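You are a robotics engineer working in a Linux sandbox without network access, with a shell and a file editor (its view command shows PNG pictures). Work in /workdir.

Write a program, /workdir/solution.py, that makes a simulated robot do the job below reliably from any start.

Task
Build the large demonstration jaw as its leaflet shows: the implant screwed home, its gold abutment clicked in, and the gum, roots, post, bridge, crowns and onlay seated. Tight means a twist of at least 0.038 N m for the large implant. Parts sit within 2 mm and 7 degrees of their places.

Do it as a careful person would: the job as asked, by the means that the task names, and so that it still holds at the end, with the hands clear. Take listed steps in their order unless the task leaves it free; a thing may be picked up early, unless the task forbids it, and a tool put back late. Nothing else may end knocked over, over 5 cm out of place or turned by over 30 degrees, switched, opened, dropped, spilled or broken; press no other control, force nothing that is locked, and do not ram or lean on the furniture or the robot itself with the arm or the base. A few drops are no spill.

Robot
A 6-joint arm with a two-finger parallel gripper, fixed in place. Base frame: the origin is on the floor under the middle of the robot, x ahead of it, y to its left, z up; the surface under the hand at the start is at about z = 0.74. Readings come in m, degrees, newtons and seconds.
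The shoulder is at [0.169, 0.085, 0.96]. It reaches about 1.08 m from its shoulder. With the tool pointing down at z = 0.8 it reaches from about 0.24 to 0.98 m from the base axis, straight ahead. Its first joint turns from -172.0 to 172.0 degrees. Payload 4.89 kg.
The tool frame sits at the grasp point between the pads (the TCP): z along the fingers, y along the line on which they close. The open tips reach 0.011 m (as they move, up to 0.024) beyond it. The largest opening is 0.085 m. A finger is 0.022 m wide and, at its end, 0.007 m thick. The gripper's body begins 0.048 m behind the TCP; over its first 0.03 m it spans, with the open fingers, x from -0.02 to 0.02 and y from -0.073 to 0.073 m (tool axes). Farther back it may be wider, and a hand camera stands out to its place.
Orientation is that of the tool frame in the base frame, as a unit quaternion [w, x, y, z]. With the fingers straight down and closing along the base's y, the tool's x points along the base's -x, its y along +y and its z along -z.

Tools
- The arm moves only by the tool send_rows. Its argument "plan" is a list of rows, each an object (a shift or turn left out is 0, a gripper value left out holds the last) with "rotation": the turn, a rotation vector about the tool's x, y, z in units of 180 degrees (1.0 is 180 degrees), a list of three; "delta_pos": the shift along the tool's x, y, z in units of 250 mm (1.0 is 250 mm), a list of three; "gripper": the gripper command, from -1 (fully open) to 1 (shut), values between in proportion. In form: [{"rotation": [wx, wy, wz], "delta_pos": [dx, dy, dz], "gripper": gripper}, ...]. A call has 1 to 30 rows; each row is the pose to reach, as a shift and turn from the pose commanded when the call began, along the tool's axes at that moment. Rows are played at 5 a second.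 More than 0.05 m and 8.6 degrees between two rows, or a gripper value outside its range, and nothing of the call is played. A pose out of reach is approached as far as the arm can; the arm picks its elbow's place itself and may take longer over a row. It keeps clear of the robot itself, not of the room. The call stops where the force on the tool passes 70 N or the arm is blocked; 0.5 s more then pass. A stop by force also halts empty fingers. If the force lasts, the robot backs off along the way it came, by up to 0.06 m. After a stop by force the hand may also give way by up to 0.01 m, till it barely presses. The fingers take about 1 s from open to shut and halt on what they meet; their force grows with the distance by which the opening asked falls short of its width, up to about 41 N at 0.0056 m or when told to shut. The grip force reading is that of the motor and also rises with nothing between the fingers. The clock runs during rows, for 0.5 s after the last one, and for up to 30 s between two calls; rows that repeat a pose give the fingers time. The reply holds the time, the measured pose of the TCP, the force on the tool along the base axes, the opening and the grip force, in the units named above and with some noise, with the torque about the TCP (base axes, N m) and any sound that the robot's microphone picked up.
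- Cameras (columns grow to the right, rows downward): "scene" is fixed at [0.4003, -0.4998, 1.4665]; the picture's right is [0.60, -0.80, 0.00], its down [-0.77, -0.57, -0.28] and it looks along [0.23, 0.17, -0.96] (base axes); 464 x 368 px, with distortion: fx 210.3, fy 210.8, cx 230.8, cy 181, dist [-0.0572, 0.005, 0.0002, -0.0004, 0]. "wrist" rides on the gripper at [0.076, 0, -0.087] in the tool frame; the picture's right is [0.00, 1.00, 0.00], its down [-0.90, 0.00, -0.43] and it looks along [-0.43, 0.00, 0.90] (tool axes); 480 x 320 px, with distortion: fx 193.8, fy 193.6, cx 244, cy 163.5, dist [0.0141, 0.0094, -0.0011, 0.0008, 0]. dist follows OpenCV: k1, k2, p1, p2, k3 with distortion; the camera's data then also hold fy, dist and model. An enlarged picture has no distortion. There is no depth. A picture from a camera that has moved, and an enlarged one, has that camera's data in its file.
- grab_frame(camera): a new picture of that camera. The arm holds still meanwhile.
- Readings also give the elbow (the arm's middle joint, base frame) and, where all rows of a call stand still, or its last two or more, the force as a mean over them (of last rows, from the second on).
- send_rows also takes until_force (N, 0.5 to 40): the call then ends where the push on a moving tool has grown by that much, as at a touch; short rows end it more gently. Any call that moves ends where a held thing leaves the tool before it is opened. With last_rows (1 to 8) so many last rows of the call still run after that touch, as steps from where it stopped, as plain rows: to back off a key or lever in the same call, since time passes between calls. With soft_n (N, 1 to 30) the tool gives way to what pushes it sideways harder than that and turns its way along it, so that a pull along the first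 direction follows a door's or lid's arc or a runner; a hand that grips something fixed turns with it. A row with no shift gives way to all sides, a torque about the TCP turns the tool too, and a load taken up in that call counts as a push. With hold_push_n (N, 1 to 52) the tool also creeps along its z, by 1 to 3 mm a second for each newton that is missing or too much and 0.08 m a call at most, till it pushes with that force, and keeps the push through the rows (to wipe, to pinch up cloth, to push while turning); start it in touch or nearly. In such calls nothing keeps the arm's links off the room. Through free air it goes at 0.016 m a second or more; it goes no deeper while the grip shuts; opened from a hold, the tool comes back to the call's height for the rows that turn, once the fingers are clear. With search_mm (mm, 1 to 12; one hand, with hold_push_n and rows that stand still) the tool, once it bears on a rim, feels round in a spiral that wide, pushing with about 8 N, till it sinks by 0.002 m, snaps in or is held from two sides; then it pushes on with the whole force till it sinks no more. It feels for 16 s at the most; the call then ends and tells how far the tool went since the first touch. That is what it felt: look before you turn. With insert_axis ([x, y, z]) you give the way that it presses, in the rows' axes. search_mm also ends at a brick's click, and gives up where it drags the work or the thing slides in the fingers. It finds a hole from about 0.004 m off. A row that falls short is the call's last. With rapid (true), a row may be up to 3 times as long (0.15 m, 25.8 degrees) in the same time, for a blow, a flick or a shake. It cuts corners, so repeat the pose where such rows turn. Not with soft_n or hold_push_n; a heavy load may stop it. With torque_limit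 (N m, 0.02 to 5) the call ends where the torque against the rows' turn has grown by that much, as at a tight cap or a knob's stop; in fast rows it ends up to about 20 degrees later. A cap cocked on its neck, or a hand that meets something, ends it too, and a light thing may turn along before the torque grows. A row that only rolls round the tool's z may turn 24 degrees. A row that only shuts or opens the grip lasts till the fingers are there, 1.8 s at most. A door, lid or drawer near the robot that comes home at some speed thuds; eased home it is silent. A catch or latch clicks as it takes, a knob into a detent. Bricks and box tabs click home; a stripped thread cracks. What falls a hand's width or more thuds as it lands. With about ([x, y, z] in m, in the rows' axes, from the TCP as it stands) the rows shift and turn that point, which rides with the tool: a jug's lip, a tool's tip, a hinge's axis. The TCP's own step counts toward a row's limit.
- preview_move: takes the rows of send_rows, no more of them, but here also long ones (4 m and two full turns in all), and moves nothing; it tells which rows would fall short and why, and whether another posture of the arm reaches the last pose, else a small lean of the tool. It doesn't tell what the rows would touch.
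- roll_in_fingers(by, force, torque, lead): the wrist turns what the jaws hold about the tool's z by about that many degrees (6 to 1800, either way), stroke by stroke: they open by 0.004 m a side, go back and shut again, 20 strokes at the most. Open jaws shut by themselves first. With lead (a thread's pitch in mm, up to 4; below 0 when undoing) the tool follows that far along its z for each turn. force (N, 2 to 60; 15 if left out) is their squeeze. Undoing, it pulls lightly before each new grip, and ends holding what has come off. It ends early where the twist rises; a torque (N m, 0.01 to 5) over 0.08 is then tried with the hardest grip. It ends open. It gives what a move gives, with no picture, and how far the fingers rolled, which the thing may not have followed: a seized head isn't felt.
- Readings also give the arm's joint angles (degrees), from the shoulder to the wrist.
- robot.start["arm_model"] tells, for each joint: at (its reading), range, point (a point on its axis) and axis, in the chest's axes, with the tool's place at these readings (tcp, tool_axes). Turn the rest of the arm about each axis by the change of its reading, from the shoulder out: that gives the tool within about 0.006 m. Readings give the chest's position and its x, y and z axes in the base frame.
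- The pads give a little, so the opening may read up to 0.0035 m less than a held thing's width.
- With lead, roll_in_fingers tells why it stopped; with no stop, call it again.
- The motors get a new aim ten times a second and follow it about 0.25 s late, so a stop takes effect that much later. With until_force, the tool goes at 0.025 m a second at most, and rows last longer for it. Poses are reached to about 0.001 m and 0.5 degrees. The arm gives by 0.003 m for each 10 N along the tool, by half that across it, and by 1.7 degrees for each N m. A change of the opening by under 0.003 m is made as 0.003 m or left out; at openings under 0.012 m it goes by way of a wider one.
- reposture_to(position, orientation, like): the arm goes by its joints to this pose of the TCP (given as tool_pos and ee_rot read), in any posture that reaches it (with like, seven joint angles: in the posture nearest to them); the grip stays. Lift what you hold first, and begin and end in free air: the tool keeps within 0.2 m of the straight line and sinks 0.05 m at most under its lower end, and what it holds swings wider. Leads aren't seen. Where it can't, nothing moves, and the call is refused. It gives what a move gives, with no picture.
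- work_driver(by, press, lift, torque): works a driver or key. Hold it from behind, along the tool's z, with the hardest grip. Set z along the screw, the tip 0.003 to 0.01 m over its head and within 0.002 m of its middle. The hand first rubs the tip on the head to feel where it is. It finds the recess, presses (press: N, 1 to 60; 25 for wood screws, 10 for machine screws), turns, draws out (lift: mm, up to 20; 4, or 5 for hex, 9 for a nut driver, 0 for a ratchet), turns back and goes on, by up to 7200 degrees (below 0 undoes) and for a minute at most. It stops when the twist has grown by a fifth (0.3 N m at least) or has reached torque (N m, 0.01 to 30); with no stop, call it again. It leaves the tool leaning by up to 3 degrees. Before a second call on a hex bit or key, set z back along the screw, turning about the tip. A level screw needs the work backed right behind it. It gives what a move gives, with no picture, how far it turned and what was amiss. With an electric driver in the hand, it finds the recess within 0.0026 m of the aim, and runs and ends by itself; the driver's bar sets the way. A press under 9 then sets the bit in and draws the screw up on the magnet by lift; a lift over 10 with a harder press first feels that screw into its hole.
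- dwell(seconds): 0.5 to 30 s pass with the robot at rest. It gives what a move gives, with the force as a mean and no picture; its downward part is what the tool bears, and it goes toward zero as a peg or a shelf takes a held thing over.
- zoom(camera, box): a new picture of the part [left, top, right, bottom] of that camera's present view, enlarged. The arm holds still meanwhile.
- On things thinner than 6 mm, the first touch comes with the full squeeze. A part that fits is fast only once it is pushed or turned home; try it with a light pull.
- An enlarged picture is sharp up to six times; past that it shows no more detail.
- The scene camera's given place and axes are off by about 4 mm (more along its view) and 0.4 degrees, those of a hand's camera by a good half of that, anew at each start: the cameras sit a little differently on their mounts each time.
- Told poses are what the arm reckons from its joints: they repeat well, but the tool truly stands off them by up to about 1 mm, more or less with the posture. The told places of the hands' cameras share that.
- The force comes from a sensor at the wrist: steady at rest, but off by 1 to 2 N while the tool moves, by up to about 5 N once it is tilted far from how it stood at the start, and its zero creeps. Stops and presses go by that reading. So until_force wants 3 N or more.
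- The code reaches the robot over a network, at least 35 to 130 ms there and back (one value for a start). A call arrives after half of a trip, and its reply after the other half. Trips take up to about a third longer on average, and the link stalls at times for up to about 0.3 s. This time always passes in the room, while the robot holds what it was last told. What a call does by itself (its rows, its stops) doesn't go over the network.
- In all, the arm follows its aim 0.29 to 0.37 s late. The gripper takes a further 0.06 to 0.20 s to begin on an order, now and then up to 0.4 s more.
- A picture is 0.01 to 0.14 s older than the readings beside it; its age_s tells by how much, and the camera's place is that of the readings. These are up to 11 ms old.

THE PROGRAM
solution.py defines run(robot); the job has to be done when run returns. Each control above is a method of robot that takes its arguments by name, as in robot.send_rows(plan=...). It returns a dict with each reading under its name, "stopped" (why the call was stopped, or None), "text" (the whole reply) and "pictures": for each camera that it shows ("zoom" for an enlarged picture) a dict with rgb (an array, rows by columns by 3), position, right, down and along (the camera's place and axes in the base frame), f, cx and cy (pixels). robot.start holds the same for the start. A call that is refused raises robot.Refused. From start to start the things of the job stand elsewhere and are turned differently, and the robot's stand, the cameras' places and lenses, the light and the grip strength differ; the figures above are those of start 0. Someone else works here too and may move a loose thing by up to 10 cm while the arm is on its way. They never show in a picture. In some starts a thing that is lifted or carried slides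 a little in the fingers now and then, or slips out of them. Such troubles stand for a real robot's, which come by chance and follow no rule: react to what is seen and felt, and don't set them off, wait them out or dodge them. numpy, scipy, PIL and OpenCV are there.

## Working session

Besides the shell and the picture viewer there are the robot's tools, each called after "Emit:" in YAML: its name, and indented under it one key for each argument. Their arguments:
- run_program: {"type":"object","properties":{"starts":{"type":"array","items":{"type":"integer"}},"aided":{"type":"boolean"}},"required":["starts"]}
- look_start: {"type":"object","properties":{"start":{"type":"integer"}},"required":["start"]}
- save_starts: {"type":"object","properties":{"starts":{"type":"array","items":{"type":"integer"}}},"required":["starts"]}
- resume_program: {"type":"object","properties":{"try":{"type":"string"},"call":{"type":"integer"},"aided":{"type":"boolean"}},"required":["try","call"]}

Start 0 reads:
time_s: 0.0
tool_pos: [0.3875, -0.2033, 1.0314]
ee_rot: [0.0, 0.0, 1.0, 0.0]
ft_force: [0.0, 0.0, 0.0]
moment: [0.0, 0.0, 0.0]
grip_width: 0.0851
finger_force: 0.0
joint angles: [-52.2, -16.3, 0.0, 120.2, 104.0, 90.0, -52.1]
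elbow: [-0.0079, 0.0991, 1.3681]
chest position: [0.0001, 0.0001, 0.9599]
chest axes: [[1.0, 0.0, 0.0], [0.0, 1.0, 0.0], [0.0, 0.0, 1.0]]
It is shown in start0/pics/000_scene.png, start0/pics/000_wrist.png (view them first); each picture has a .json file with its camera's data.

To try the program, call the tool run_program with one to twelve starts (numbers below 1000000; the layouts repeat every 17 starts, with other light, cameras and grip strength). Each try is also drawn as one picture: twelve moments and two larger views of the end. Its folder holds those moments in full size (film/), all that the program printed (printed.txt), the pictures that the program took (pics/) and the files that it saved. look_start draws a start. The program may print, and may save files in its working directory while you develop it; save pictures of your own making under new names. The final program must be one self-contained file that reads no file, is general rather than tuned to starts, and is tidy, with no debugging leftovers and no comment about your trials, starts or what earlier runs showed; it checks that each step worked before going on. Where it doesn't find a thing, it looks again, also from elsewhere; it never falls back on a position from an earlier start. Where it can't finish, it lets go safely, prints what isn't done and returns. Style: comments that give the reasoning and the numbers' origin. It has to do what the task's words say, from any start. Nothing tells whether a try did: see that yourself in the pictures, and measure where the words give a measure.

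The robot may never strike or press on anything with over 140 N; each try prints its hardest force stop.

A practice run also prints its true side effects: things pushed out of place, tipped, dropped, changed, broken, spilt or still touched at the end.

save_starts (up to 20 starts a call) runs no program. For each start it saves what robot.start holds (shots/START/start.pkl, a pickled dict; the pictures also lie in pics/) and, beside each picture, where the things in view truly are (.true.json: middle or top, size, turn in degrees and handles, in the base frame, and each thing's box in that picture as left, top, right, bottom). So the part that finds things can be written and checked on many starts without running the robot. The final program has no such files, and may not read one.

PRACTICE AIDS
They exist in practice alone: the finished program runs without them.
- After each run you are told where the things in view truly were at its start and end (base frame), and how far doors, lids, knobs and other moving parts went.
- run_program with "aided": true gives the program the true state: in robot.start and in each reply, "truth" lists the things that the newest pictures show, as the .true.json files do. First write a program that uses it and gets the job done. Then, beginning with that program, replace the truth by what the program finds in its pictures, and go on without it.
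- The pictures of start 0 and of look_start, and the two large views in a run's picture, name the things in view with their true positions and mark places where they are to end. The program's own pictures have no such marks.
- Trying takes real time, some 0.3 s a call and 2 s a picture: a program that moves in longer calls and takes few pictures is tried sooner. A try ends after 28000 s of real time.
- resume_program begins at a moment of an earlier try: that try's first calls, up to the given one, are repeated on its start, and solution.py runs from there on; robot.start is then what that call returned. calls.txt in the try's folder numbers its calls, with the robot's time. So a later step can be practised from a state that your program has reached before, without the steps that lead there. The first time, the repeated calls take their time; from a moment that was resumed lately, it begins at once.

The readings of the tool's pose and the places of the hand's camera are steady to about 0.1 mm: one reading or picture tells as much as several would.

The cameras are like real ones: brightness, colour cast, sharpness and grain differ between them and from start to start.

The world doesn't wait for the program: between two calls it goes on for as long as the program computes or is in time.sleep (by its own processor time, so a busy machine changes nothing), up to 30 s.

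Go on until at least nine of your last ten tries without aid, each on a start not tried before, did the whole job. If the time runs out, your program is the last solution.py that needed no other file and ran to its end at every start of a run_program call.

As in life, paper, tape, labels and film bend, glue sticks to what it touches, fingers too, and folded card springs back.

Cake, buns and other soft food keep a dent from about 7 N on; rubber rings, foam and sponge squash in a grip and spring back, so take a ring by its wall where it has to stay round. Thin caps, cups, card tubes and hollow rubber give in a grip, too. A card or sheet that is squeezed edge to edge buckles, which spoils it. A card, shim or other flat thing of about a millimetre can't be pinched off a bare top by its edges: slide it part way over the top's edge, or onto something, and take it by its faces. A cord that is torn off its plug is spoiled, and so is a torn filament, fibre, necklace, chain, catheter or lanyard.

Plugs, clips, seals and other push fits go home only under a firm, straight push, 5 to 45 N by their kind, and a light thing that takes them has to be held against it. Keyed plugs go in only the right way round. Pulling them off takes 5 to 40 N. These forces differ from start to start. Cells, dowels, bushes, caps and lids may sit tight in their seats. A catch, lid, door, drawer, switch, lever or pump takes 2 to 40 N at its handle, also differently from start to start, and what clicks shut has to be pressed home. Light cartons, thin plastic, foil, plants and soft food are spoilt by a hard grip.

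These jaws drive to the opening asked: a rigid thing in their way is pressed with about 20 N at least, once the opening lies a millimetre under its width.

```bash
cd /workdir; ls -laR . | head -50; cat start0/pics/*.json; nproc; free -g; python3 -c "import cv2, scipy, numpy, sys; print(cv2.__version__, scipy.__version__, numpy.__version__, sys.version)"
```

```text
.:
total 16
drwxr-xr-x  4 agent agent 4096 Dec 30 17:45 .
drwxr-xr-x 22 root  root  4096 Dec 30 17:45 ..
drwxr-xr-x  2 agent agent 4096 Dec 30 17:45 pics
drwxr-xr-x  3 agent agent 4096 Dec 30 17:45 start0

./pics:
total 8
drwxr-xr-x 2 agent agent 4096 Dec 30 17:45 .
drwxr-xr-x 4 agent agent 4096 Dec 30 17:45 ..

./start0:
total 12
drwxr-xr-x 3 agent agent 4096 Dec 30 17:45 .
drwxr-xr-x 4 agent agent 4096 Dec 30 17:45 ..
drwxr-xr-x 2 agent agent 4096 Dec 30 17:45 pics

./start0/pics:
total 484
drwxr-xr-x 2 agent agent   4096 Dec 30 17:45 .
drwxr-xr-x 3 agent agent   4096 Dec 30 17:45 ..
-rw-r--r-- 1 agent agent    276 Jan  1  1970 000_scene.json
-rw-r--r-- 1 agent agent 273071 Jan  1  1970 000_scene.png
-rw-r--r-- 1 agent agent    276 Jan  1  1970 000_wrist.json
-rw-r--r-- 1 agent agent 203009 Jan  1  1970 000_wrist.png
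{"position": [0.4003, -0.4998, 1.4665], "right": [0.598, -0.8015, 0.0], "down": [-0.7689, -0.5737, -0.2822], "along": [0.2262, 0.1687, -0.9594], "f": 210.3, "cx": 230.8, "cy": 181.0, "fy": 210.8, "dist": [-0.0572, 0.005, 0.0002, -0.0004, 0], "model": "radial", "age_s": 0.071}{"position": [0.3124, -0.2028, 1.1181], "right": [0.0007, 1.0, -0.0013], "down": [0.9028, -0.0001, 0.4301], "along": [0.4301, -0.0014, -0.9028], "f": 193.8, "cx": 244.0, "cy": 163.5, "fy": 193.6, "dist": [0.0141, 0.0094, -0.0011, 0.0008, 0], "model": "radial", "age_s": 0.034}2
               total        used        free      shared  buff/cache   available
Mem:               3           0           3           0           0           3
Swap:              0           0           0
4.12.0 1.16.1 2.3.5 3.13.15 (main, Aug  5 2026, 12:25:43) [GCC 15.3.0]
```

View /workdir/start0/pics/000_scene.png

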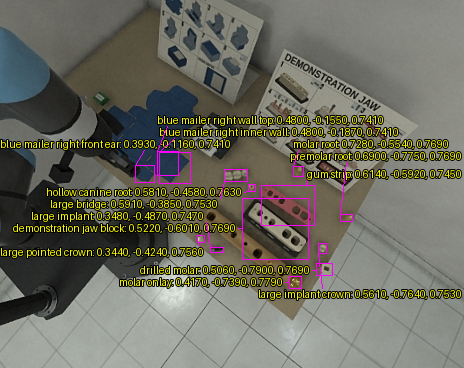

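View /workdir/start0/pics/000_wrist.png

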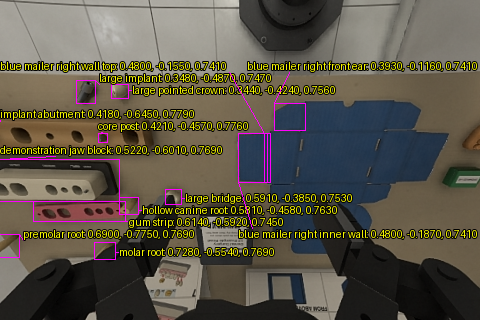

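Emit:
save_starts:
  starts: [0,1,2,3,4,5,6,7,8,9,10,11,12,13,14,15,16]

```text
shots/0: start.pkl, pics/000_scene.true.json, pics/000_wrist.true.json
shots/1: start.pkl, pics/000_scene.true.json, pics/000_wrist.true.json
shots/2: start.pkl, pics/000_scene.true.json, pics/000_wrist.true.json
shots/3: start.pkl, pics/000_scene.true.json, pics/000_wrist.true.json
shots/4: start.pkl, pics/000_scene.true.json, pics/000_wrist.true.json
shots/5: start.pkl, pics/000_scene.true.json, pics/000_wrist.true.json
shots/6: start.pkl, pics/000_scene.true.json, pics/000_wrist.true.json
shots/7: start.pkl, pics/000_scene.true.json, pics/000_wrist.true.json
shots/8: start.pkl, pics/000_scene.true.json, pics/000_wrist.true.json
shots/9: start.pkl, pics/000_scene.true.json, pics/000_wrist.true.json
shots/10: start.pkl, pics/000_scene.true.json, pics/000_wrist.true.json
shots/11: start.pkl, pics/000_scene.true.json, pics/000_wrist.true.json
shots/12: start.pkl, pics/000_scene.true.json, pics/000_wrist.true.json
shots/13: start.pkl, pics/000_scene.true.json, pics/000_wrist.true.json
shots/14: start.pkl, pics/000_scene.true.json, pics/000_wrist.true.json
shots/15: start.pkl, pics/000_scene.true.json, pics/000_wrist.true.json
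shots/16: start.pkl, pics/000_scene.true.json, pics/000_wrist.true.json
```

Emit:
look_start:
  start: 1

```text
time_s: 0.0
tool_pos: [0.5415, -0.2777, 1.0988]
ee_rot: [0.0, 0.0, 1.0, 0.0]
ft_force: [0.0, 0.0, 0.0]
moment: [0.0, 0.0, 0.0]
grip_width: 0.0851
finger_force: 0.0
joint angles: [-43.9, 6.7, 0.0, 89.3, 96.1, 90.0, -43.9]
elbow: [0.101, -0.0291, 1.3822]
chest position: [0.0, 0.0001, 0.9601]
chest axes: [[1.0, -0.0004, 0.0], [0.0004, 1.0, 0.0], [0.0, 0.0, 1.0]]
pictures: runs/002_start1/pics/000_scene.png, runs/002_start1/pics/000_wrist.png
```

```bash
cd /workdir; ls -R shots/0; cat shots/0/pics/000_scene.true.json; echo; cat shots/0/pics/000_wrist.true.json; python3 -c "
import pickle
s=pickle.load(open('shots/0/start.pkl','rb'))
for k,v in s.items():
    if k=='pictures':
        for c,p in v.items():
            print(c,{a:(b if a!='rgb' else b.shape) for a,b in p.items()})
    else: print(k,v)
"
```

```text
shots/0:
pics
start.pkl

shots/0/pics:
000_scene.json
000_scene.png
000_scene.true.json
000_wrist.json
000_wrist.png
000_wrist.true.json
{"time_s": 0.0, "things": [{"name": "demonstration jaw block", "centre": [0.522, -0.601, 0.769], "size": [0.224, 0.08, 0.059], "yaw": -91.0, "tilt": 0, "foot_top_z": [0.74, 0.799], "box": [242, 198, 308, 259]}, {"name": "gum strip", "centre": [0.614, -0.592, 0.745], "size": [0.198, 0.046, 0.009], "yaw": -87.0, "tilt": 0, "foot_top_z": [0.74, 0.749], "box": [261, 185, 314, 225]}, {"name": "hollow canine root", "centre": [0.581, -0.458, 0.763], "size": [0.014, 0.019, 0.046], "yaw": -16.0, "tilt": 0, "foot_top_z": [0.74, 0.786], "box": [248, 184, 255, 191]}, {"name": "premolar root", "centre": [0.69, -0.775, 0.769], "size": [0.017, 0.021, 0.059], "yaw": 6.0, "tilt": 0, "foot_top_z": [0.74, 0.799], "box": [340, 214, 352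, 221]}, {"name": "molar root", "centre": [0.728, -0.554, 0.769], "size": [0.024, 0.026, 0.059], "yaw": 118.0, "tilt": 0, "foot_top_z": [0.74, 0.799], "box": [293, 166, 303, 176]}, {"name": "drilled molar", "centre": [0.506, -0.79, 0.769], "size": [0.03, 0.032, 0.059], "yaw": -71.0, "tilt": 0, "foot_top_z": [0.74, 0.799], "box": [316, 263, 332, 275]}, {"name": "core post", "centre": [0.421, -0.457, 0.776], "size": [0.01, 0.014, 0.026], "yaw": -91.0, "tilt": 0, "foot_top_z": [0.763, 0.789]}, {"name": "molar onlay", "centre": [0.417, -0.739, 0.779], "size": [0.031, 0.033, 0.02], "yaw": -91.0, "tilt": 0, "foot_top_z": [0.769, 0.789], "box": [289, 276, 301, 288]}, {"name": "large bridge", "centre": [0.591, -0.385, 0.753], "size": [0.085, 0.033, 0.026], "yaw": 136.0, "tilt": 0, "foot_top_z": [0.74, 0.766], "box": [224, 169, 247, 181]}, {"name": "large pointed crown", "centre": [0.344, -0.424, 0.756], "size": [0.022, 0.025, 0.031], "yaw": 177.0, "tilt": 0, "foot_top_z": [0.74, 0.771], "box": [197, 235, 204, 242]}, {"name": "large implant crown", "centre": [0.561, -0.764, 0.753], "size": [0.022, 0.027, 0.026], "yaw": 100.0, "tilt": 0, "foot_top_z": [0.74, 0.766], "box": [318, 243, 326, 253]}, {"name": "large implant", "centre": [0.348, -0.487, 0.747], "size": [0.015, 0.015, 0.043], "yaw": -14.0, "tilt": 84, "foot_top_z": [0.737, 0.757], "box": [210, 247, 223, 252]}, {"name": "implant abutment", "centre": [0.418, -0.645, 0.779], "size": [0.015, 0.015, 0.022], "yaw": -91.0, "tilt": 0, "foot_top_z": [0.768, 0.79]}, {"name": "blue mailer right front ear", "centre": [0.393, -0.116, 0.741], "handles": [[0.397, -0.137, 0.741]], "moves": "turns", "axis": [-1.0, 0.0, 0.0], "pivot": [0.391, -0.09, 0.741], "now": -0.0, "shut_open": [90.0, 0.0], "box": [135, 165, 154, 182]}, {"name": "blue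 mailer right inner wall", "centre": [0.48, -0.187, 0.741], "handles": [[0.48, -0.207, 0.741]], "moves": "turns", "axis": [-1.0, 0.0, 0.0], "pivot": [0.48, -0.158, 0.741], "now": 0.0, "shut_open": [90.0, 0.0], "box": [159, 152, 190, 183]}, {"name": "blue mailer right wall top", "centre": [0.48, -0.155, 0.741], "moves": "turns", "axis": [-1.0, 0.0, 0.0], "pivot": [0.48, -0.151, 0.741], "now": 0.0, "shut_open": [90.0, 0.0], "box": [157, 151, 178, 175]}]}
{"time_s": 0.0, "things": [{"name": "demonstration jaw block", "centre": [0.522, -0.601, 0.769], "size": [0.224, 0.08, 0.059], "yaw": -91.0, "tilt": 0, "foot_top_z": [0.74, 0.799], "box": [-9, 159, 119, 201]}, {"name": "gum strip", "centre": [0.614, -0.592, 0.745], "size": [0.198, 0.046, 0.009], "yaw": -87.0, "tilt": 0, "foot_top_z": [0.74, 0.749], "box": [33, 201, 125, 221]}, {"name": "hollow canine root", "centre": [0.581, -0.458, 0.763], "size": [0.014, 0.019, 0.046], "yaw": -16.0, "tilt": 0, "foot_top_z": [0.74, 0.786], "box": [119, 197, 138, 214]}, {"name": "premolar root", "centre": [0.69, -0.775, 0.769], "size": [0.017, 0.021, 0.059], "yaw": 6.0, "tilt": 0, "foot_top_z": [0.74, 0.799], "box": [-11, 234, 19, 257]}, {"name": "molar root", "centre": [0.728, -0.554, 0.769], "size": [0.024, 0.026, 0.059], "yaw": 118.0, "tilt": 0, "foot_top_z": [0.74, 0.799], "box": [94, 242, 115, 259]}, {"name": "drilled molar", "centre": [0.506, -0.79, 0.769], "size": [0.03, 0.032, 0.059], "yaw": -71.0, "tilt": 0, "foot_top_z": [0.74, 0.799]}, {"name": "core post", "centre": [0.421, -0.457, 0.776], "size": [0.01, 0.014, 0.026], "yaw": -91.0, "tilt": 0, "foot_top_z": [0.763, 0.789], "box": [98, 133, 107, 142]}, {"name": "molar onlay", "centre": [0.417, -0.739, 0.779], "size": [0.031, 0.033, 0.02], "yaw": -91.0, "tilt": 0, "foot_top_z": [0.769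, 0.789]}, {"name": "large bridge", "centre": [0.591, -0.385, 0.753], "size": [0.085, 0.033, 0.026], "yaw": 136.0, "tilt": 0, "foot_top_z": [0.74, 0.766], "box": [165, 189, 181, 204]}, {"name": "large pointed crown", "centre": [0.344, -0.424, 0.756], "size": [0.022, 0.025, 0.031], "yaw": 177.0, "tilt": 0, "foot_top_z": [0.74, 0.771], "box": [111, 84, 128, 98]}, {"name": "large implant crown", "centre": [0.561, -0.764, 0.753], "size": [0.022, 0.027, 0.026], "yaw": 100.0, "tilt": 0, "foot_top_z": [0.74, 0.766]}, {"name": "large implant", "centre": [0.348, -0.487, 0.747], "size": [0.015, 0.015, 0.043], "yaw": -14.0, "tilt": 84, "foot_top_z": [0.737, 0.757], "box": [76, 80, 95, 103]}, {"name": "implant abutment", "centre": [0.418, -0.645, 0.779], "size": [0.015, 0.015, 0.022], "yaw": -91.0, "tilt": 0, "foot_top_z": [0.768, 0.79], "box": [-9, 131, -3, 140]}, {"name": "blue mailer right front ear", "centre": [0.393, -0.116, 0.741], "handles": [[0.397, -0.137, 0.741]], "moves": "turns", "axis": [-1.0, 0.0, 0.0], "pivot": [0.391, -0.09, 0.741], "now": -0.0, "shut_open": [90.0, 0.0], "box": [274, 103, 305, 130]}, {"name": "blue mailer right inner wall", "centre": [0.48, -0.187, 0.741], "handles": [[0.48, -0.207, 0.741]], "moves": "turns", "axis": [-1.0, 0.0, 0.0], "pivot": [0.48, -0.158, 0.741], "now": 0.0, "shut_open": [90.0, 0.0], "box": [238, 133, 267, 182]}, {"name": "blue mailer right wall top", "centre": [0.48, -0.155, 0.741], "moves": "turns", "axis": [-1.0, 0.0, 0.0], "pivot": [0.48, -0.151, 0.741], "now": 0.0, "shut_open": [90.0, 0.0], "box": [264, 133, 270, 182]}]}stopped None
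text time_s: 0.0
tool_pos: [0.3875, -0.2033, 1.0314]
ee_rot: [0.0, 0.0, 1.0, 0.0]
ft_force: [0.0, 0.0, 0.0]
moment: [0.0, 0.0, 0.0]
grip_width: 0.0851
finger_force: 0.0
joint angles: [-52.2, -16.3, 0.0, 120.2, 104.0, 90.0, -52.1]
elbow: [-0.0079, 0.0991, 1.3681]
chest position: [0.0001, 0.0001, 0.9599]
chest axes: [[1.0, 0.0, 0.0], [0.0, 1.0, 0.0], [0.0, 0.0, 1.0]]
time_s 0.0
tool_pos [0.3875, -0.2033, 1.0314]
ee_rot [0.0, 0.0, 1.0, 0.0]
ft_force [0.0, 0.0, 0.0]
moment [0.0, 0.0, 0.0]
grip_width 0.0851
finger_force 0.0
joint angles [-52.2, -16.3, 0.0, 120.2, 104.0, 90.0, -52.1]
elbow [-0.0079, 0.0991, 1.3681]
chest position [0.0001, 0.0001, 0.9599]
chest axes [[1.0, 0.0, 0.0], [0.0, 1.0, 0.0], [0.0, 0.0, 1.0]]
scene {'position': array([ 0.4003, -0.4998,  1.4665]), 'right': array([ 0.598 , -0.8015,  0.    ]), 'down': array([-0.7689, -0.5737, -0.2822]), 'along': array([ 0.2262,  0.1687, -0.9594]), 'f': 210.3, 'cx': 230.8, 'cy': 181.0, 'fy': 210.8, 'dist': array([-0.0572,  0.005 ,  0.0002, -0.0004,  0.    ]), 'model': 'radial', 'age_s': 0.071, 'rgb': (368, 464, 3)}
wrist {'position': array([ 0.3124, -0.2028,  1.1181]), 'right': array([ 7.0e-04,  1.0e+00, -1.3e-03]), 'down': array([ 9.028e-01, -1.000e-04,  4.301e-01]), 'along': array([ 0.4301, -0.0014, -0.9028]), 'f': 193.8, 'cx': 244.0, 'cy': 163.5, 'fy': 193.6, 'dist': array([ 0.0141,  0.0094, -0.0011,  0.0008,  0.    ]), 'model': 'radial', 'age_s': 0.034, 'rgb': (320, 480, 3)}
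arm_model {'at': [-52.19, -16.3, 0.0, 120.25, 104.0, 89.98, -52.15], 'range': [[-170.0, 170.0], [-95.0, 112.0], [0.0, 0.0], [2.0, 164.0], [-66.0, 273.0], [-170.0, 170.0], [-175.0, 175.0]], 'point': [[0.06, 0.0, 0.0], [0.169, 0.0846, 0.0], [0.169, 0.0846, 0.0], [-0.0076, 0.0985, 0.4079], [0.2256, -0.2021, 0.3134], [0.326, -0.1242, 0.3134], [0.3874, -0.2033, 0.2135]], 'axis': [[0.0, 0.0, 1.0], [0.7901, 0.613, 0.0], [0.0, 0.0, 0.0], [0.7901, 0.613, 0.0], [-0.7901, -0.613, 0.0], [-0.613, 0.7901, -0.0009], [0.0009, -0.0004, -1.0]], 'slides': [False, False, False, False, False, False, False], 'tcp': [0.3875, -0.2033, 0.0714], 'tool_axes': [[-1.0, 0.0008, -0.0009], [0.0008, 1.0, -0.0004], [0.0009, -0.0004, -1.0]]}
```

View /workdir/runs/002_start1/pics/000_scene.png

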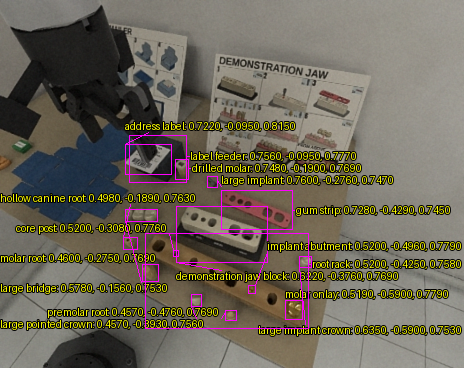

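```bash
cd /workdir; python3 - <<'E'
import json,glob
for i in range(17):
    d={}
    for c in ('scene','wrist'):
        for t in json.load(open(f'shots/{i}/pics/000_{c}.true.json'))['things']: d[t['name']]=t
    import pickle
    s=pickle.load(open(f'shots/{i}/start.pkl','rb'))
    print('---',i,s['tool_pos'],s['pictures']['scene']['position'],s['pictures']['scene']['along'],s['pictures']['scene']['f'],s['pictures']['wrist']['f'],s['pictures']['scene']['rgb'].shape,s['pictures']['wrist']['rgb'].shape, s['chest position'])
    for n,t in d.items():
        if 'mailer' in n: continue
        print('  ',n,t['centre'],t.get('size'),t.get('yaw'),t.get('tilt'),t.get('foot_top_z'))
E
```

```text
--- 0 [0.3875, -0.2033, 1.0314] [ 0.4003 -0.4998  1.4665] [ 0.2262  0.1687 -0.9594] 210.3 193.8 (368, 464, 3) (320, 480, 3) [0.0001, 0.0001, 0.9599]
   demonstration jaw block [0.522, -0.601, 0.769] [0.224, 0.08, 0.059] -91.0 0 [0.74, 0.799]
   gum strip [0.614, -0.592, 0.745] [0.198, 0.046, 0.009] -87.0 0 [0.74, 0.749]
   hollow canine root [0.581, -0.458, 0.763] [0.014, 0.019, 0.046] -16.0 0 [0.74, 0.786]
   premolar root [0.69, -0.775, 0.769] [0.017, 0.021, 0.059] 6.0 0 [0.74, 0.799]
   molar root [0.728, -0.554, 0.769] [0.024, 0.026, 0.059] 118.0 0 [0.74, 0.799]
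   drilled molar [0.506, -0.79, 0.769] [0.03, 0.032, 0.059] -71.0 0 [0.74, 0.799]
   core post [0.421, -0.457, 0.776] [0.01, 0.014, 0.026] -91.0 0 [0.763, 0.789]
   molar onlay [0.417, -0.739, 0.779] [0.031, 0.033, 0.02] -91.0 0 [0.769, 0.789]
   large bridge [0.591, -0.385, 0.753] [0.085, 0.033, 0.026] 136.0 0 [0.74, 0.766]
   large pointed crown [0.344, -0.424, 0.756] [0.022, 0.025, 0.031] 177.0 0 [0.74, 0.771]
   large implant crown [0.561, -0.764, 0.753] [0.022, 0.027, 0.026] 100.0 0 [0.74, 0.766]
   large implant [0.348, -0.487, 0.747] [0.015, 0.015, 0.043] -14.0 84 [0.737, 0.757]
   implant abutment [0.418, -0.645, 0.779] [0.015, 0.015, 0.022] -91.0 0 [0.768, 0.79]
--- 1 [0.5415, -0.2777, 1.0988] [ 0.4017 -0.4992  1.3052] [ 0.5527  0.2516 -0.7945] 236.6 193.8 (368, 464, 3) (320, 480, 3) [0.0, 0.0001, 0.9601]
   demonstration jaw block [0.622, -0.376, 0.769] [0.224, 0.08, 0.059] -86.0 0 [0.74, 0.799]
   gum strip [0.728, -0.429, 0.745] [0.198, 0.046, 0.009] -91.0 0 [0.74, 0.749]
   hollow canine root [0.498, -0.189, 0.763] [0.014, 0.019, 0.046] 23.0 0 [0.74, 0.786]
   premolar root [0.457, -0.476, 0.769] [0.017, 0.021, 0.059] -151.0 0 [0.74, 0.799]
   molar root [0.46, -0.275, 0.769] [0.024, 0.026, 0.059] 153.0 0 [0.74, 0.799]
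   drilled molar [0.748, -0.19, 0.769] [0.03, 0.032, 0.059] 82.0 0 [0.74, 0.799]
   core post [0.52, -0.308, 0.776] [0.01, 0.014, 0.026] -90.0 0 [0.763, 0.789]
   molar onlay [0.519, -0.59, 0.779] [0.031, 0.033, 0.02] -90.0 0 [0.769, 0.789]
   large bridge [0.578, -0.156, 0.753] [0.085, 0.033, 0.026] -67.0 0 [0.74, 0.766]
   large pointed crown [0.457, -0.393, 0.756] [0.022, 0.025, 0.031] -59.0 0 [0.74, 0.771]
   large implant crown [0.635, -0.59, 0.753] [0.022, 0.027, 0.026] 47.0 0 [0.74, 0.766]
   large implant [0.76, -0.276, 0.747] [0.015, 0.015, 0.043] 92.0 84 [0.737, 0.757]
   implant abutment [0.52, -0.496, 0.779] [0.015, 0.015, 0.022] -90.0 0 [0.768, 0.79]
   root rack [0.52, -0.425, 0.758] [0.376, 0.052, 0.036] -90.0 0 [0.74, 0.776]
   address label [0.722, -0.095, 0.815] [0.092, 0.098, 0.0] -90.0 0 [0.814, 0.816]
   label feeder [0.756, -0.095, 0.777] [0.12, 0.118, 0.075] -90.0 0 [0.74, 0.815]
--- 2 [0.5128, 0.2047, 1.0532] [0.0507 0.5    1.4666] [ 0.5606 -0.0583 -0.826 ] 199.1 193.8 (368, 464, 3) (320, 480, 3) [-0.0, 0.0001, 0.9599]
   demonstration jaw block [0.33, 0.675, 0.769] [0.224, 0.08, 0.059] -49.0 0 [0.74, 0.799]
   gum strip [0.401, 0.764, 0.745] [0.198, 0.046, 0.009] -42.0 0 [0.74, 0.749]
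   hollow canine root [0.217, 0.771, 0.763] [0.014, 0.019, 0.046] -131.0 0 [0.74, 0.786]
   premolar root [0.554, 0.69, 0.769] [0.017, 0.021, 0.059] 92.0 0 [0.74, 0.799]
   molar root [0.254, 0.902, 0.769] [0.024, 0.026, 0.059] -119.0 0 [0.74, 0.799]
   drilled molar [0.331, 0.896, 0.769] [0.03, 0.032, 0.059] -163.0 0 [0.74, 0.799]
   molar onlay [0.36, 0.516, 0.779] [0.031, 0.033, 0.02] -45.0 0 [0.769, 0.789]
   large bridge [0.089, 0.857, 0.753] [0.085, 0.033, 0.026] 115.0 0 [0.74, 0.766]
   large pointed crown [0.206, 0.585, 0.756] [0.022, 0.025, 0.031] -41.0 0 [0.74, 0.771]
   large implant crown [0.499, 0.781, 0.753] [0.022, 0.027, 0.026] -17.0 0 [0.74, 0.766]
   large implant [0.438, 0.746, 0.753] [0.015, 0.015, 0.043] 152.0 63 [0.734, 0.771]
--- 3 [0.4273, -0.2023, 1.0941] [ 0.0508 -0.5003  1.4668] [ 0.6405 -0.2478 -0.7269] 207.2 193.8 (368, 464, 3) (320, 480, 3) [0.0001, -0.0001, 0.9599]
   demonstration jaw block [0.494, -0.52, 0.769] [0.224, 0.08, 0.059] -94.0 0 [0.74, 0.799]
   gum strip [0.585, -0.525, 0.745] [0.198, 0.046, 0.009] -90.0 0 [0.74, 0.749]
   hollow canine root [0.302, -0.54, 0.763] [0.014, 0.019, 0.046] 174.0 0 [0.74, 0.786]
   premolar root [0.468, -0.702, 0.769] [0.017, 0.021, 0.059] 140.0 0 [0.74, 0.799]
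   molar root [0.304, -0.491, 0.769] [0.024, 0.026, 0.059] 176.0 0 [0.74, 0.799]
   drilled molar [0.48, -0.275, 0.769] [0.03, 0.032, 0.059] 10.0 0 [0.74, 0.799]
   core post [0.379, -0.404, 0.776] [0.01, 0.014, 0.026] -91.0 0 [0.763, 0.789]
   molar onlay [0.371, -0.685, 0.779] [0.031, 0.033, 0.02] -91.0 0 [0.769, 0.789]
   large bridge [0.544, -0.341, 0.753] [0.085, 0.033, 0.026] 175.0 0 [0.74, 0.766]
   large pointed crown [0.544, -0.697, 0.756] [0.022, 0.025, 0.031] 67.0 0 [0.74, 0.771]
   large implant crown [0.651, -0.625, 0.753] [0.022, 0.027, 0.026] 101.0 0 [0.74, 0.766]
   large implant [0.299, -0.675, 0.747] [0.015, 0.015, 0.043] 67.0 84 [0.737, 0.757]
   implant abutment [0.374, -0.592, 0.779] [0.015, 0.015, 0.022] -91.0 0 [0.768, 0.79]
   address label [0.572, -0.195, 0.815] [0.092, 0.098, 0.0] -90.0 0 [0.814, 0.816]
   label feeder [0.606, -0.195, 0.777] [0.12, 0.118, 0.075] -90.0 0 [0.74, 0.815]
--- 4 [0.6024, -0.1205, 1.0889] [ 0.4003 -0.4996  1.4666] [ 0.2329  0.3327 -0.9138] 216.8 193.8 (368, 464, 3) (320, 480, 3) [0.0, 0.0001, 0.9602]
   demonstration jaw block [0.597, -0.449, 0.769] [0.224, 0.08, 0.059] -92.0 0 [0.74, 0.799]
   gum strip [0.685, -0.475, 0.745] [0.198, 0.046, 0.009] -90.0 0 [0.74, 0.749]
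   hollow canine root [0.415, -0.665, 0.763] [0.014, 0.019, 0.046] 166.0 0 [0.74, 0.786]
   premolar root [0.516, -0.501, 0.769] [0.017, 0.021, 0.059] -154.0 0 [0.74, 0.799]
   molar root [0.478, -0.25, 0.769] [0.024, 0.026, 0.059] -123.0 0 [0.74, 0.799]
   drilled molar [0.705, -0.293, 0.769] [0.03, 0.032, 0.059] 179.0 0 [0.74, 0.799]
   core post [0.47, -0.358, 0.776] [0.01, 0.014, 0.026] -90.0 0 [0.763, 0.789]
   molar onlay [0.469, -0.639, 0.779] [0.031, 0.033, 0.02] -90.0 0 [0.769, 0.789]
   large bridge [0.58, -0.273, 0.753] [0.085, 0.033, 0.026] 177.0 0 [0.74, 0.766]
   large pointed crown [0.747, -0.498, 0.756] [0.022, 0.025, 0.031] 60.0 0 [0.74, 0.771]
   large implant crown [0.402, -0.564, 0.753] [0.022, 0.027, 0.026] -81.0 0 [0.74, 0.766]
   large implant [0.551, -0.202, 0.747] [0.015, 0.015, 0.043] 115.0 84 [0.737, 0.757]
   address label [0.672, -0.145, 0.815] [0.092, 0.098, 0.0] -90.0 0 [0.814, 0.816]
   label feeder [0.706, -0.145, 0.777] [0.12, 0.118, 0.075] -90.0 0 [0.74, 0.815]
--- 5 [0.2711, -0.3977, 1.0944] [ 0.4    -0.4996  1.4665] [-0.0417  0.2937 -0.955 ] 230.2 193.8 (368, 464, 3) (320, 480, 3) [-0.0002, 0.0001, 0.96]
   demonstration jaw block [0.588, -0.41, 0.769] [0.224, 0.08, 0.059] -95.0 0 [0.74, 0.799]
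   gum strip [0.685, -0.425, 0.745] [0.198, 0.046, 0.009] -90.0 0 [0.74, 0.749]
   hollow canine root [0.514, -0.438, 0.763] [0.014, 0.019, 0.046] -88.0 0 [0.74, 0.786]
   premolar root [0.406, -0.212, 0.769] [0.017, 0.021, 0.059] 175.0 0 [0.74, 0.799]
   molar root [0.454, -0.157, 0.769] [0.024, 0.026, 0.059] 90.0 0 [0.74, 0.799]
   drilled molar [0.734, -0.506, 0.769] [0.03, 0.032, 0.059] 126.0 0 [0.74, 0.799]
   core post [0.47, -0.308, 0.776] [0.01, 0.014, 0.026] -90.0 0 [0.763, 0.789]
   molar onlay [0.47, -0.589, 0.779] [0.031, 0.033, 0.02] -90.0 0 [0.769, 0.789]
   large bridge [0.694, -0.227, 0.753] [0.085, 0.033, 0.026] -140.0 0 [0.74, 0.766]
   large pointed crown [0.624, -0.62, 0.756] [0.022, 0.025, 0.031] -160.0 0 [0.74, 0.771]
   large implant crown [0.41, -0.581, 0.753] [0.022, 0.027, 0.026] 171.0 0 [0.74, 0.766]
   large implant [0.385, -0.302, 0.747] [0.015, 0.015, 0.043] -179.0 84 [0.737, 0.757]
   implant abutment [0.47, -0.496, 0.779] [0.015, 0.015, 0.022] -90.0 0 [0.768, 0.79]
   root rack [0.47, -0.425, 0.758] [0.376, 0.052, 0.036] -90.0 0 [0.74, 0.776]
--- 6 [0.4949, -0.3713, 0.9994] [ 0.2209 -0.6496  1.3071] [ 0.7705  0.3068 -0.5588] 229.9 193.8 (368, 464, 3) (320, 480, 3) [-0.0002, 0.0002, 0.9599]
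   demonstration jaw block [0.63, -0.479, 0.769] [0.224, 0.08, 0.059] -96.0 0 [0.74, 0.799]
   gum strip [0.735, -0.475, 0.745] [0.198, 0.046, 0.009] -90.0 0 [0.74, 0.749]
   hollow canine root [0.574, -0.296, 0.763] [0.014, 0.019, 0.046] 84.0 0 [0.74, 0.786]
   premolar root [0.752, -0.586, 0.769] [0.017, 0.021, 0.059] -3.0 0 [0.74, 0.799]
   molar root [0.74, -0.337, 0.769] [0.024, 0.026, 0.059] 19.0 0 [0.74, 0.799]
   drilled molar [0.635, -0.232, 0.769] [0.03, 0.032, 0.059] 155.0 0 [0.74, 0.799]
   core post [0.51, -0.35, 0.776] [0.01, 0.014, 0.026] -90.0 0 [0.763, 0.789]
   molar onlay [0.512, -0.632, 0.779] [0.031, 0.033, 0.02] -90.0 0 [0.769, 0.789]
   large bridge [0.499, -0.18, 0.753] [0.085, 0.033, 0.026] -89.0 0 [0.74, 0.766]
   large pointed crown [0.831, -0.502, 0.756] [0.022, 0.025, 0.031] -120.0 0 [0.74, 0.771]
   large implant crown [0.796, -0.611, 0.753] [0.022, 0.027, 0.026] 90.0 0 [0.74, 0.766]
   large implant [0.428, -0.339, 0.746] [0.015, 0.015, 0.043] -148.0 82 [0.734, 0.759]
   implant abutment [0.511, -0.538, 0.779] [0.015, 0.015, 0.022] -90.0 0 [0.768, 0.79]
   root rack [0.511, -0.467, 0.758] [0.376, 0.052, 0.036] -90.0 0 [0.74, 0.776]
   address label [0.722, -0.145, 0.815] [0.092, 0.098, 0.0] -90.0 0 [0.814, 0.816]
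--- 7 [0.0643, -0.5177, 1.0459] [ 0.3997 -0.6497  1.4665] [-0.2505  0.2576 -0.9332] 201.1 193.8 (368, 464, 3) (320, 480, 3) [-0.0, -0.0001, 0.96]
   demonstration jaw block [0.576, -0.44, 0.769] [0.224, 0.08, 0.059] -88.0 0 [0.74, 0.799]
   gum strip [0.691, -0.418, 0.745] [0.198, 0.046, 0.009] -89.0 0 [0.74, 0.749]
   hollow canine root [0.771, -0.42, 0.763] [0.014, 0.019, 0.046] 167.0 0 [0.74, 0.786]
   premolar root [0.417, -0.486, 0.769] [0.017, 0.021, 0.059] 53.0 0 [0.74, 0.799]
   molar root [0.415, -0.204, 0.769] [0.024, 0.026, 0.059] -129.0 0 [0.74, 0.799]
   drilled molar [0.492, -0.186, 0.769] [0.03, 0.032, 0.059] -152.0 0 [0.74, 0.799]
   core post [0.487, -0.363, 0.776] [0.01, 0.014, 0.026] -91.0 0 [0.763, 0.789]
   molar onlay [0.481, -0.644, 0.779] [0.031, 0.033, 0.02] -91.0 0 [0.769, 0.789]
   large bridge [0.587, -0.226, 0.753] [0.085, 0.033, 0.026] 132.0 0 [0.74, 0.766]
   large pointed crown [0.757, -0.596, 0.756] [0.022, 0.025, 0.031] 67.0 0 [0.74, 0.771]
   large implant crown [0.415, -0.667, 0.753] [0.022, 0.027, 0.026] -161.0 0 [0.74, 0.766]
   large implant [0.695, -0.555, 0.747] [0.015, 0.015, 0.043] 71.0 84 [0.737, 0.757]
   implant abutment [0.483, -0.551, 0.779] [0.015, 0.015, 0.022] -91.0 0 [0.768, 0.79]
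--- 8 [0.1398, -0.5424, 1.0136] [ 0.4    -0.6495  1.4666] [-0.054   0.4104 -0.9103] 242.1 193.8 (368, 464, 3) (320, 480, 3) [-0.0, -0.0, 0.9599]
   demonstration jaw block [0.692, -0.503, 0.769] [0.224, 0.08, 0.059] -88.0 0 [0.74, 0.799]
   gum strip [0.785, -0.475, 0.745] [0.198, 0.046, 0.009] -90.0 0 [0.74, 0.749]
   hollow canine root [0.615, -0.424, 0.763] [0.014, 0.019, 0.046] -117.0 0 [0.74, 0.786]
   premolar root [0.501, -0.359, 0.769] [0.017, 0.021, 0.059] 138.0 0 [0.74, 0.799]
   molar root [0.767, -0.341, 0.769] [0.024, 0.026, 0.059] 177.0 0 [0.74, 0.799]
   drilled molar [0.678, -0.34, 0.769] [0.03, 0.032, 0.059] -163.0 0 [0.74, 0.799]
   core post [0.57, -0.358, 0.776] [0.01, 0.014, 0.026] -90.0 0 [0.763, 0.789]
   molar onlay [0.57, -0.639, 0.779] [0.031, 0.033, 0.02] -90.0 0 [0.769, 0.789]
   large bridge [0.546, -0.192, 0.753] [0.085, 0.033, 0.026] -162.0 0 [0.74, 0.766]
   large pointed crown [0.508, -0.519, 0.756] [0.022, 0.025, 0.031] -79.0 0 [0.74, 0.771]
   large implant crown [0.773, -0.643, 0.753] [0.022, 0.027, 0.026] 95.0 0 [0.74, 0.766]
   large implant [0.849, -0.459, 0.747] [0.015, 0.015, 0.043] 136.0 84 [0.737, 0.757]
   implant abutment [0.57, -0.546, 0.779] [0.015, 0.015, 0.022] -90.0 0 [0.768, 0.79]
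--- 9 [0.4538, -0.4362, 1.0023] [0.4001 0.499  1.307 ] [ 0.026  -0.8147 -0.5793] 259.4 193.8 (368, 464, 3) (320, 480, 3) [-0.0001, -0.0001, 0.9598]
   demonstration jaw block [0.673, -0.387, 0.769] [0.224, 0.08, 0.059] -84.0 0 [0.74, 0.799]
   gum strip [0.793, -0.359, 0.745] [0.198, 0.046, 0.009] -89.0 0 [0.74, 0.749]
   hollow canine root [0.688, -0.068, 0.763] [0.014, 0.019, 0.046] 10.0 0 [0.74, 0.786]
   premolar root [0.749, -0.569, 0.769] [0.017, 0.021, 0.059] -50.0 0 [0.74, 0.799]
   molar root [0.511, -0.337, 0.769] [0.024, 0.026, 0.059] 167.0 0 [0.74, 0.799]
   drilled molar [0.517, -0.137, 0.769] [0.03, 0.032, 0.059] 143.0 0 [0.74, 0.799]
   core post [0.57, -0.258, 0.776] [0.01, 0.014, 0.026] -90.0 0 [0.763, 0.789]
   molar onlay [0.57, -0.539, 0.779] [0.031, 0.033, 0.02] -90.0 0 [0.769, 0.789]
   large bridge [0.663, -0.216, 0.753] [0.085, 0.033, 0.026] -159.0 0 [0.74, 0.766]
   large pointed crown [0.847, -0.507, 0.756] [0.022, 0.025, 0.031] -15.0 0 [0.74, 0.771]
   large implant crown [0.801, -0.539, 0.753] [0.022, 0.027, 0.026] 162.0 0 [0.74, 0.766]
   large implant [0.761, -0.162, 0.747] [0.015, 0.015, 0.043] 141.0 84 [0.737, 0.757]
   implant abutment [0.57, -0.446, 0.779] [0.015, 0.015, 0.022] -90.0 0 [0.768, 0.79]
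   root rack [0.57, -0.375, 0.758] [0.376, 0.052, 0.036] -90.0 0 [0.74, 0.776]
--- 10 [0.2481, -0.3675, 1.0998] [ 0.2205 -0.6493  1.3068] [ 0.3625  0.5753 -0.7332] 246.7 193.8 (368, 464, 3) (320, 480, 3) [0.0, 0.0, 0.9601]
   demonstration jaw block [0.609, -0.464, 0.769] [0.224, 0.08, 0.059] -88.0 0 [0.74, 0.799]
   gum strip [0.714, -0.502, 0.745] [0.198, 0.046, 0.009] -84.0 0 [0.74, 0.749]
   hollow canine root [0.609, -0.319, 0.763] [0.014, 0.019, 0.046] -25.0 0 [0.74, 0.786]
   premolar root [0.636, -0.627, 0.769] [0.017, 0.021, 0.059] -73.0 0 [0.74, 0.799]
   molar root [0.8, -0.445, 0.769] [0.024, 0.026, 0.059] -11.0 0 [0.74, 0.799]
   drilled molar [0.442, -0.357, 0.769] [0.03, 0.032, 0.059] 60.0 0 [0.74, 0.799]
   core post [0.51, -0.385, 0.776] [0.01, 0.014, 0.026] -89.0 0 [0.763, 0.789]
   molar onlay [0.514, -0.666, 0.779] [0.031, 0.033, 0.02] -89.0 0 [0.769, 0.789]
   large bridge [0.574, -0.215, 0.753] [0.085, 0.033, 0.026] 44.0 0 [0.74, 0.766]
   large pointed crown [0.58, -0.64, 0.756] [0.022, 0.025, 0.031] 135.0 0 [0.74, 0.771]
   large implant crown [0.713, -0.659, 0.753] [0.022, 0.027, 0.026] -9.0 0 [0.74, 0.766]
   large implant [0.446, -0.6, 0.747] [0.015, 0.015, 0.043] 131.0 84 [0.737, 0.757]
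   implant abutment [0.513, -0.573, 0.779] [0.015, 0.015, 0.022] -89.0 0 [0.768, 0.79]
--- 11 [0.5844, -0.0179, 1.0226] [ 0.4006 -0.4998  1.4666] [ 0.4928  0.1797 -0.8514] 202.5 193.8 (368, 464, 3) (320, 480, 3) [0.0002, 0.0001, 0.96]
   demonstration jaw block [0.597, -0.416, 0.769] [0.224, 0.08, 0.059] -91.0 0 [0.74, 0.799]
   gum strip [0.697, -0.395, 0.745] [0.198, 0.046, 0.009] -87.0 0 [0.74, 0.749]
   hollow canine root [0.734, -0.421, 0.751] [0.014, 0.019, 0.046] 167.0 99 [0.739, 0.763]
   premolar root [0.413, -0.481, 0.769] [0.017, 0.021, 0.059] -177.0 0 [0.74, 0.799]
   molar root [0.598, -0.192, 0.769] [0.024, 0.026, 0.059] 91.0 0 [0.74, 0.799]
   drilled molar [0.594, -0.244, 0.769] [0.03, 0.032, 0.059] 57.0 0 [0.74, 0.799]
   core post [0.51, -0.232, 0.776] [0.01, 0.014, 0.026] -90.0 0 [0.763, 0.789]
   molar onlay [0.512, -0.514, 0.779] [0.031, 0.033, 0.02] -90.0 0 [0.769, 0.789]
   large bridge [0.668, -0.209, 0.753] [0.085, 0.033, 0.026] -84.0 0 [0.74, 0.766]
   large pointed crown [0.764, -0.437, 0.756] [0.022, 0.025, 0.031] 134.0 0 [0.74, 0.771]
   large implant crown [0.425, -0.307, 0.753] [0.022, 0.027, 0.026] 30.0 0 [0.74, 0.766]
   large implant [0.445, -0.538, 0.747] [0.015, 0.015, 0.043] -161.0 84 [0.734, 0.759]
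   address label [0.672, -0.045, 0.815] [0.092, 0.098, 0.0] -90.0 0 [0.814, 0.816]
   label feeder [0.706, -0.045, 0.777] [0.12, 0.118, 0.075] -90.0 0 [0.74, 0.815]
--- 12 [0.5018, -0.1055, 1.0436] [ 0.2206 -0.4996  1.4667] [ 0.4819  0.3068 -0.8207] 191.9 193.8 (368, 464, 3) (320, 480, 3) [-0.0, 0.0, 0.96]
   demonstration jaw block [0.518, -0.554, 0.769] [0.224, 0.08, 0.059] -97.0 0 [0.74, 0.799]
   gum strip [0.633, -0.57, 0.745] [0.198, 0.046, 0.009] -87.0 0 [0.74, 0.749]
   hollow canine root [0.469, -0.767, 0.763] [0.014, 0.019, 0.046] -174.0 0 [0.74, 0.786]
   premolar root [0.372, -0.628, 0.769] [0.017, 0.021, 0.059] -168.0 0 [0.74, 0.799]
   molar root [0.357, -0.71, 0.769] [0.024, 0.026, 0.059] -2.0 0 [0.74, 0.799]
   drilled molar [0.42, -0.598, 0.774] [0.03, 0.032, 0.059] -90.0 0 [0.745, 0.804]
   core post [0.42, -0.458, 0.776] [0.01, 0.014, 0.026] -90.0 0 [0.763, 0.789]
   molar onlay [0.42, -0.739, 0.779] [0.031, 0.033, 0.02] -90.0 0 [0.769, 0.789]
   large bridge [0.617, -0.382, 0.753] [0.085, 0.033, 0.026] -33.0 0 [0.74, 0.766]
   large pointed crown [0.346, -0.479, 0.756] [0.022, 0.025, 0.031] 99.0 0 [0.74, 0.771]
   large implant crown [0.356, -0.79, 0.753] [0.022, 0.027, 0.026] 21.0 0 [0.74, 0.766]
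   large implant [0.664, -0.753, 0.747] [0.015, 0.015, 0.043] 35.0 84 [0.737, 0.757]
   address label [0.622, -0.245, 0.815] [0.092, 0.098, 0.0] -90.0 0 [0.814, 0.816]
--- 13 [0.0491, -0.4887, 1.0541] [ 0.3997 -0.6496  1.4666] [-0.2459  0.3448 -0.9059] 219.5 193.8 (368, 464, 3) (320, 480, 3) [0.0, -0.0, 0.96]
   demonstration jaw block [0.536, -0.466, 0.769] [0.224, 0.08, 0.059] -96.0 0 [0.74, 0.799]
   gum strip [0.653, -0.483, 0.745] [0.198, 0.046, 0.009] -92.0 0 [0.74, 0.749]
   hollow canine root [0.358, -0.399, 0.763] [0.014, 0.019, 0.046] 112.0 0 [0.74, 0.786]
   premolar root [0.357, -0.556, 0.769] [0.017, 0.021, 0.059] -8.0 0 [0.74, 0.799]
   molar root [0.477, -0.281, 0.769] [0.024, 0.026, 0.059] -169.0 0 [0.74, 0.799]
   drilled molar [0.653, -0.319, 0.769] [0.03, 0.032, 0.059] 46.0 0 [0.74, 0.799]
   core post [0.42, -0.358, 0.776] [0.01, 0.014, 0.026] -90.0 0 [0.763, 0.789]
   molar onlay [0.42, -0.639, 0.779] [0.031, 0.033, 0.02] -90.0 0 [0.769, 0.789]
   large bridge [0.476, -0.221, 0.753] [0.085, 0.033, 0.026] 11.0 0 [0.74, 0.766]
   large pointed crown [0.356, -0.644, 0.756] [0.022, 0.025, 0.031] 103.0 0 [0.74, 0.771]
   large implant crown [0.714, -0.42, 0.753] [0.022, 0.027, 0.026] 176.0 0 [0.74, 0.766]
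   large implant [0.63, -0.262, 0.747] [0.015, 0.015, 0.043] 22.0 84 [0.737, 0.757]
   implant abutment [0.42, -0.546, 0.779] [0.015, 0.015, 0.022] -90.0 0 [0.768, 0.79]
--- 14 [0.3439, -0.4483, 1.0109] [ 0.4004 -0.4996  1.3066] [ 0.3422  0.29   -0.8937] 204.9 193.8 (368, 464, 3) (320, 480, 3) [-0.0, -0.0001, 0.96]
   demonstration jaw block [0.559, -0.38, 0.769] [0.224, 0.08, 0.059] -93.0 0 [0.74, 0.799]
   gum strip [0.651, -0.386, 0.745] [0.198, 0.046, 0.009] -86.0 0 [0.74, 0.749]
   hollow canine root [0.713, -0.499, 0.763] [0.014, 0.019, 0.046] 32.0 0 [0.74, 0.786]
   premolar root [0.421, -0.332, 0.769] [0.017, 0.021, 0.059] -66.0 0 [0.74, 0.799]
   molar root [0.404, -0.564, 0.769] [0.024, 0.026, 0.059] 38.0 0 [0.74, 0.799]
   drilled molar [0.409, -0.412, 0.769] [0.03, 0.032, 0.059] 179.0 0 [0.74, 0.799]
   core post [0.47, -0.308, 0.776] [0.01, 0.014, 0.026] -90.0 0 [0.763, 0.789]
   molar onlay [0.47, -0.589, 0.779] [0.031, 0.033, 0.02] -90.0 0 [0.769, 0.789]
   large bridge [0.666, -0.219, 0.753] [0.085, 0.033, 0.026] 166.0 0 [0.74, 0.766]
   large pointed crown [0.785, -0.423, 0.756] [0.022, 0.025, 0.031] 21.0 0 [0.74, 0.771]
   large implant crown [0.648, -0.542, 0.753] [0.022, 0.027, 0.026] -21.0 0 [0.74, 0.766]
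   large implant [0.758, -0.291, 0.747] [0.015, 0.015, 0.043] 89.0 84 [0.737, 0.757]
   implant abutment [0.47, -0.496, 0.779] [0.015, 0.015, 0.022] -90.0 0 [0.768, 0.79]
   root rack [0.47, -0.425, 0.758] [0.376, 0.052, 0.036] -90.0 0 [0.74, 0.776]
--- 15 [0.5575, -0.023, 1.0601] [ 0.4004 -0.4998  1.4665] [ 0.349   0.1705 -0.9215] 212.6 193.8 (368, 464, 3) (320, 480, 3) [0.0002, -0.0, 0.96]
   demonstration jaw block [0.581, -0.514, 0.769] [0.224, 0.08, 0.059] -91.0 0 [0.74, 0.799]
   gum strip [0.694, -0.594, 0.745] [0.198, 0.046, 0.009] -102.0 0 [0.74, 0.749]
   hollow canine root [0.75, -0.427, 0.763] [0.014, 0.019, 0.046] -164.0 0 [0.74, 0.786]
   premolar root [0.512, -0.555, 0.769] [0.017, 0.021, 0.059] -161.0 0 [0.74, 0.799]
   molar root [0.413, -0.529, 0.769] [0.024, 0.026, 0.059] -67.0 0 [0.74, 0.799]
   drilled molar [0.395, -0.637, 0.769] [0.03, 0.032, 0.059] 62.0 0 [0.74, 0.799]
   core post [0.47, -0.408, 0.776] [0.01, 0.014, 0.026] -90.0 0 [0.763, 0.789]
   molar onlay [0.47, -0.689, 0.779] [0.031, 0.033, 0.02] -90.0 0 [0.769, 0.789]
   large bridge [0.457, -0.261, 0.753] [0.085, 0.033, 0.026] -36.0 0 [0.74, 0.766]
   large pointed crown [0.54, -0.71, 0.756] [0.022, 0.025, 0.031] 106.0 0 [0.74, 0.771]
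   large implant crown [0.453, -0.744, 0.753] [0.022, 0.027, 0.026] -70.0 0 [0.74, 0.766]
   large implant [0.731, -0.575, 0.753] [0.015, 0.015, 0.043] -7.0 64 [0.736, 0.769]
   address label [0.672, -0.195, 0.815] [0.092, 0.098, 0.0] -90.0 0 [0.814, 0.816]
--- 16 [0.5723, -0.1276, 1.0313] [ 0.2206 -0.4999  1.4667] [ 0.5266  0.0934 -0.8449] 218.2 193.8 (368, 464, 3) (320, 480, 3) [0.0001, -0.0001, 0.9599]
   demonstration jaw block [0.685, -0.475, 0.769] [0.224, 0.08, 0.059] -90.0 0 [0.74, 0.799]
   gum strip [0.798, -0.466, 0.745] [0.198, 0.046, 0.009] -82.0 0 [0.74, 0.749]
   hollow canine root [0.624, -0.616, 0.763] [0.014, 0.019, 0.046] 124.0 0 [0.74, 0.786]
   premolar root [0.507, -0.654, 0.769] [0.017, 0.021, 0.059] 55.0 0 [0.74, 0.799]
   molar root [0.678, -0.285, 0.769] [0.024, 0.026, 0.059] 4.0 0 [0.74, 0.799]
   drilled molar [0.711, -0.635, 0.769] [0.03, 0.032, 0.059] -120.0 0 [0.74, 0.799]
   core post [0.57, -0.358, 0.776] [0.01, 0.014, 0.026] -90.0 0 [0.763, 0.789]
   molar onlay [0.57, -0.639, 0.779] [0.031, 0.033, 0.02] -90.0 0 [0.769, 0.789]
   large bridge [0.761, -0.294, 0.753] [0.085, 0.033, 0.026] 84.0 0 [0.74, 0.766]
   large pointed crown [0.779, -0.615, 0.756] [0.022, 0.025, 0.031] 47.0 0 [0.74, 0.771]
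   large implant crown [0.506, -0.603, 0.753] [0.022, 0.027, 0.026] 68.0 0 [0.74, 0.766]
   large implant [0.617, -0.359, 0.747] [0.015, 0.015, 0.043] 89.0 84 [0.737, 0.757]
   implant abutment [0.57, -0.546, 0.779] [0.015, 0.015, 0.022] -90.0 0 [0.768, 0.79]
   address label [0.772, -0.145, 0.815] [0.092, 0.098, 0.0] -90.0 0 [0.814, 0.816]
```

```bash
cd /workdir; cat > solution.py <<'E'
import numpy as np, cv2
def run(robot):
    print(dir(robot))
    r=robot.zoom(camera="scene",box=[255,45,415,175])
    print(r['text']); print({k:(v if k!='rgb' else v.shape) for k,v in r['pictures']['zoom'].items()})
    r=robot.zoom(camera="scene",box=[190,160,360,300])
    r=robot.zoom(camera="scene",box=[235,185,315,260])
    r=robot.zoom(camera="scene",box=[265,50,345,115])
    r=robot.zoom(camera="scene",box=[325,70,405,135])
E
python3 -c "
import cv2,numpy as np
ims=[cv2.imread(f'shots/{i}/pics/000_scene.png') for i in range(17)]
print([i.shape for i in ims])
ims=[cv2.resize(i,(464,368)) for i in ims]+[np.zeros((368,464,3),np.uint8)]
cv2.imwrite('m1.png',np.vstack([np.hstack(ims[r*3:r*3+3]) for r in range(3)]))
cv2.imwrite('m2.png',np.vstack([np.hstack(ims[9+r*3:9+r*3+3]) for r in range(3)]))
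"
```

```text
[(368, 464, 3), (368, 464, 3), (368, 464, 3), (368, 464, 3), (368, 464, 3), (368, 464, 3), (368, 464, 3), (368, 464, 3), (368, 464, 3), (368, 464, 3), (368, 464, 3), (368, 464, 3), (368, 464, 3), (368, 464, 3), (368, 464, 3), (368, 464, 3), (368, 464, 3)]
```

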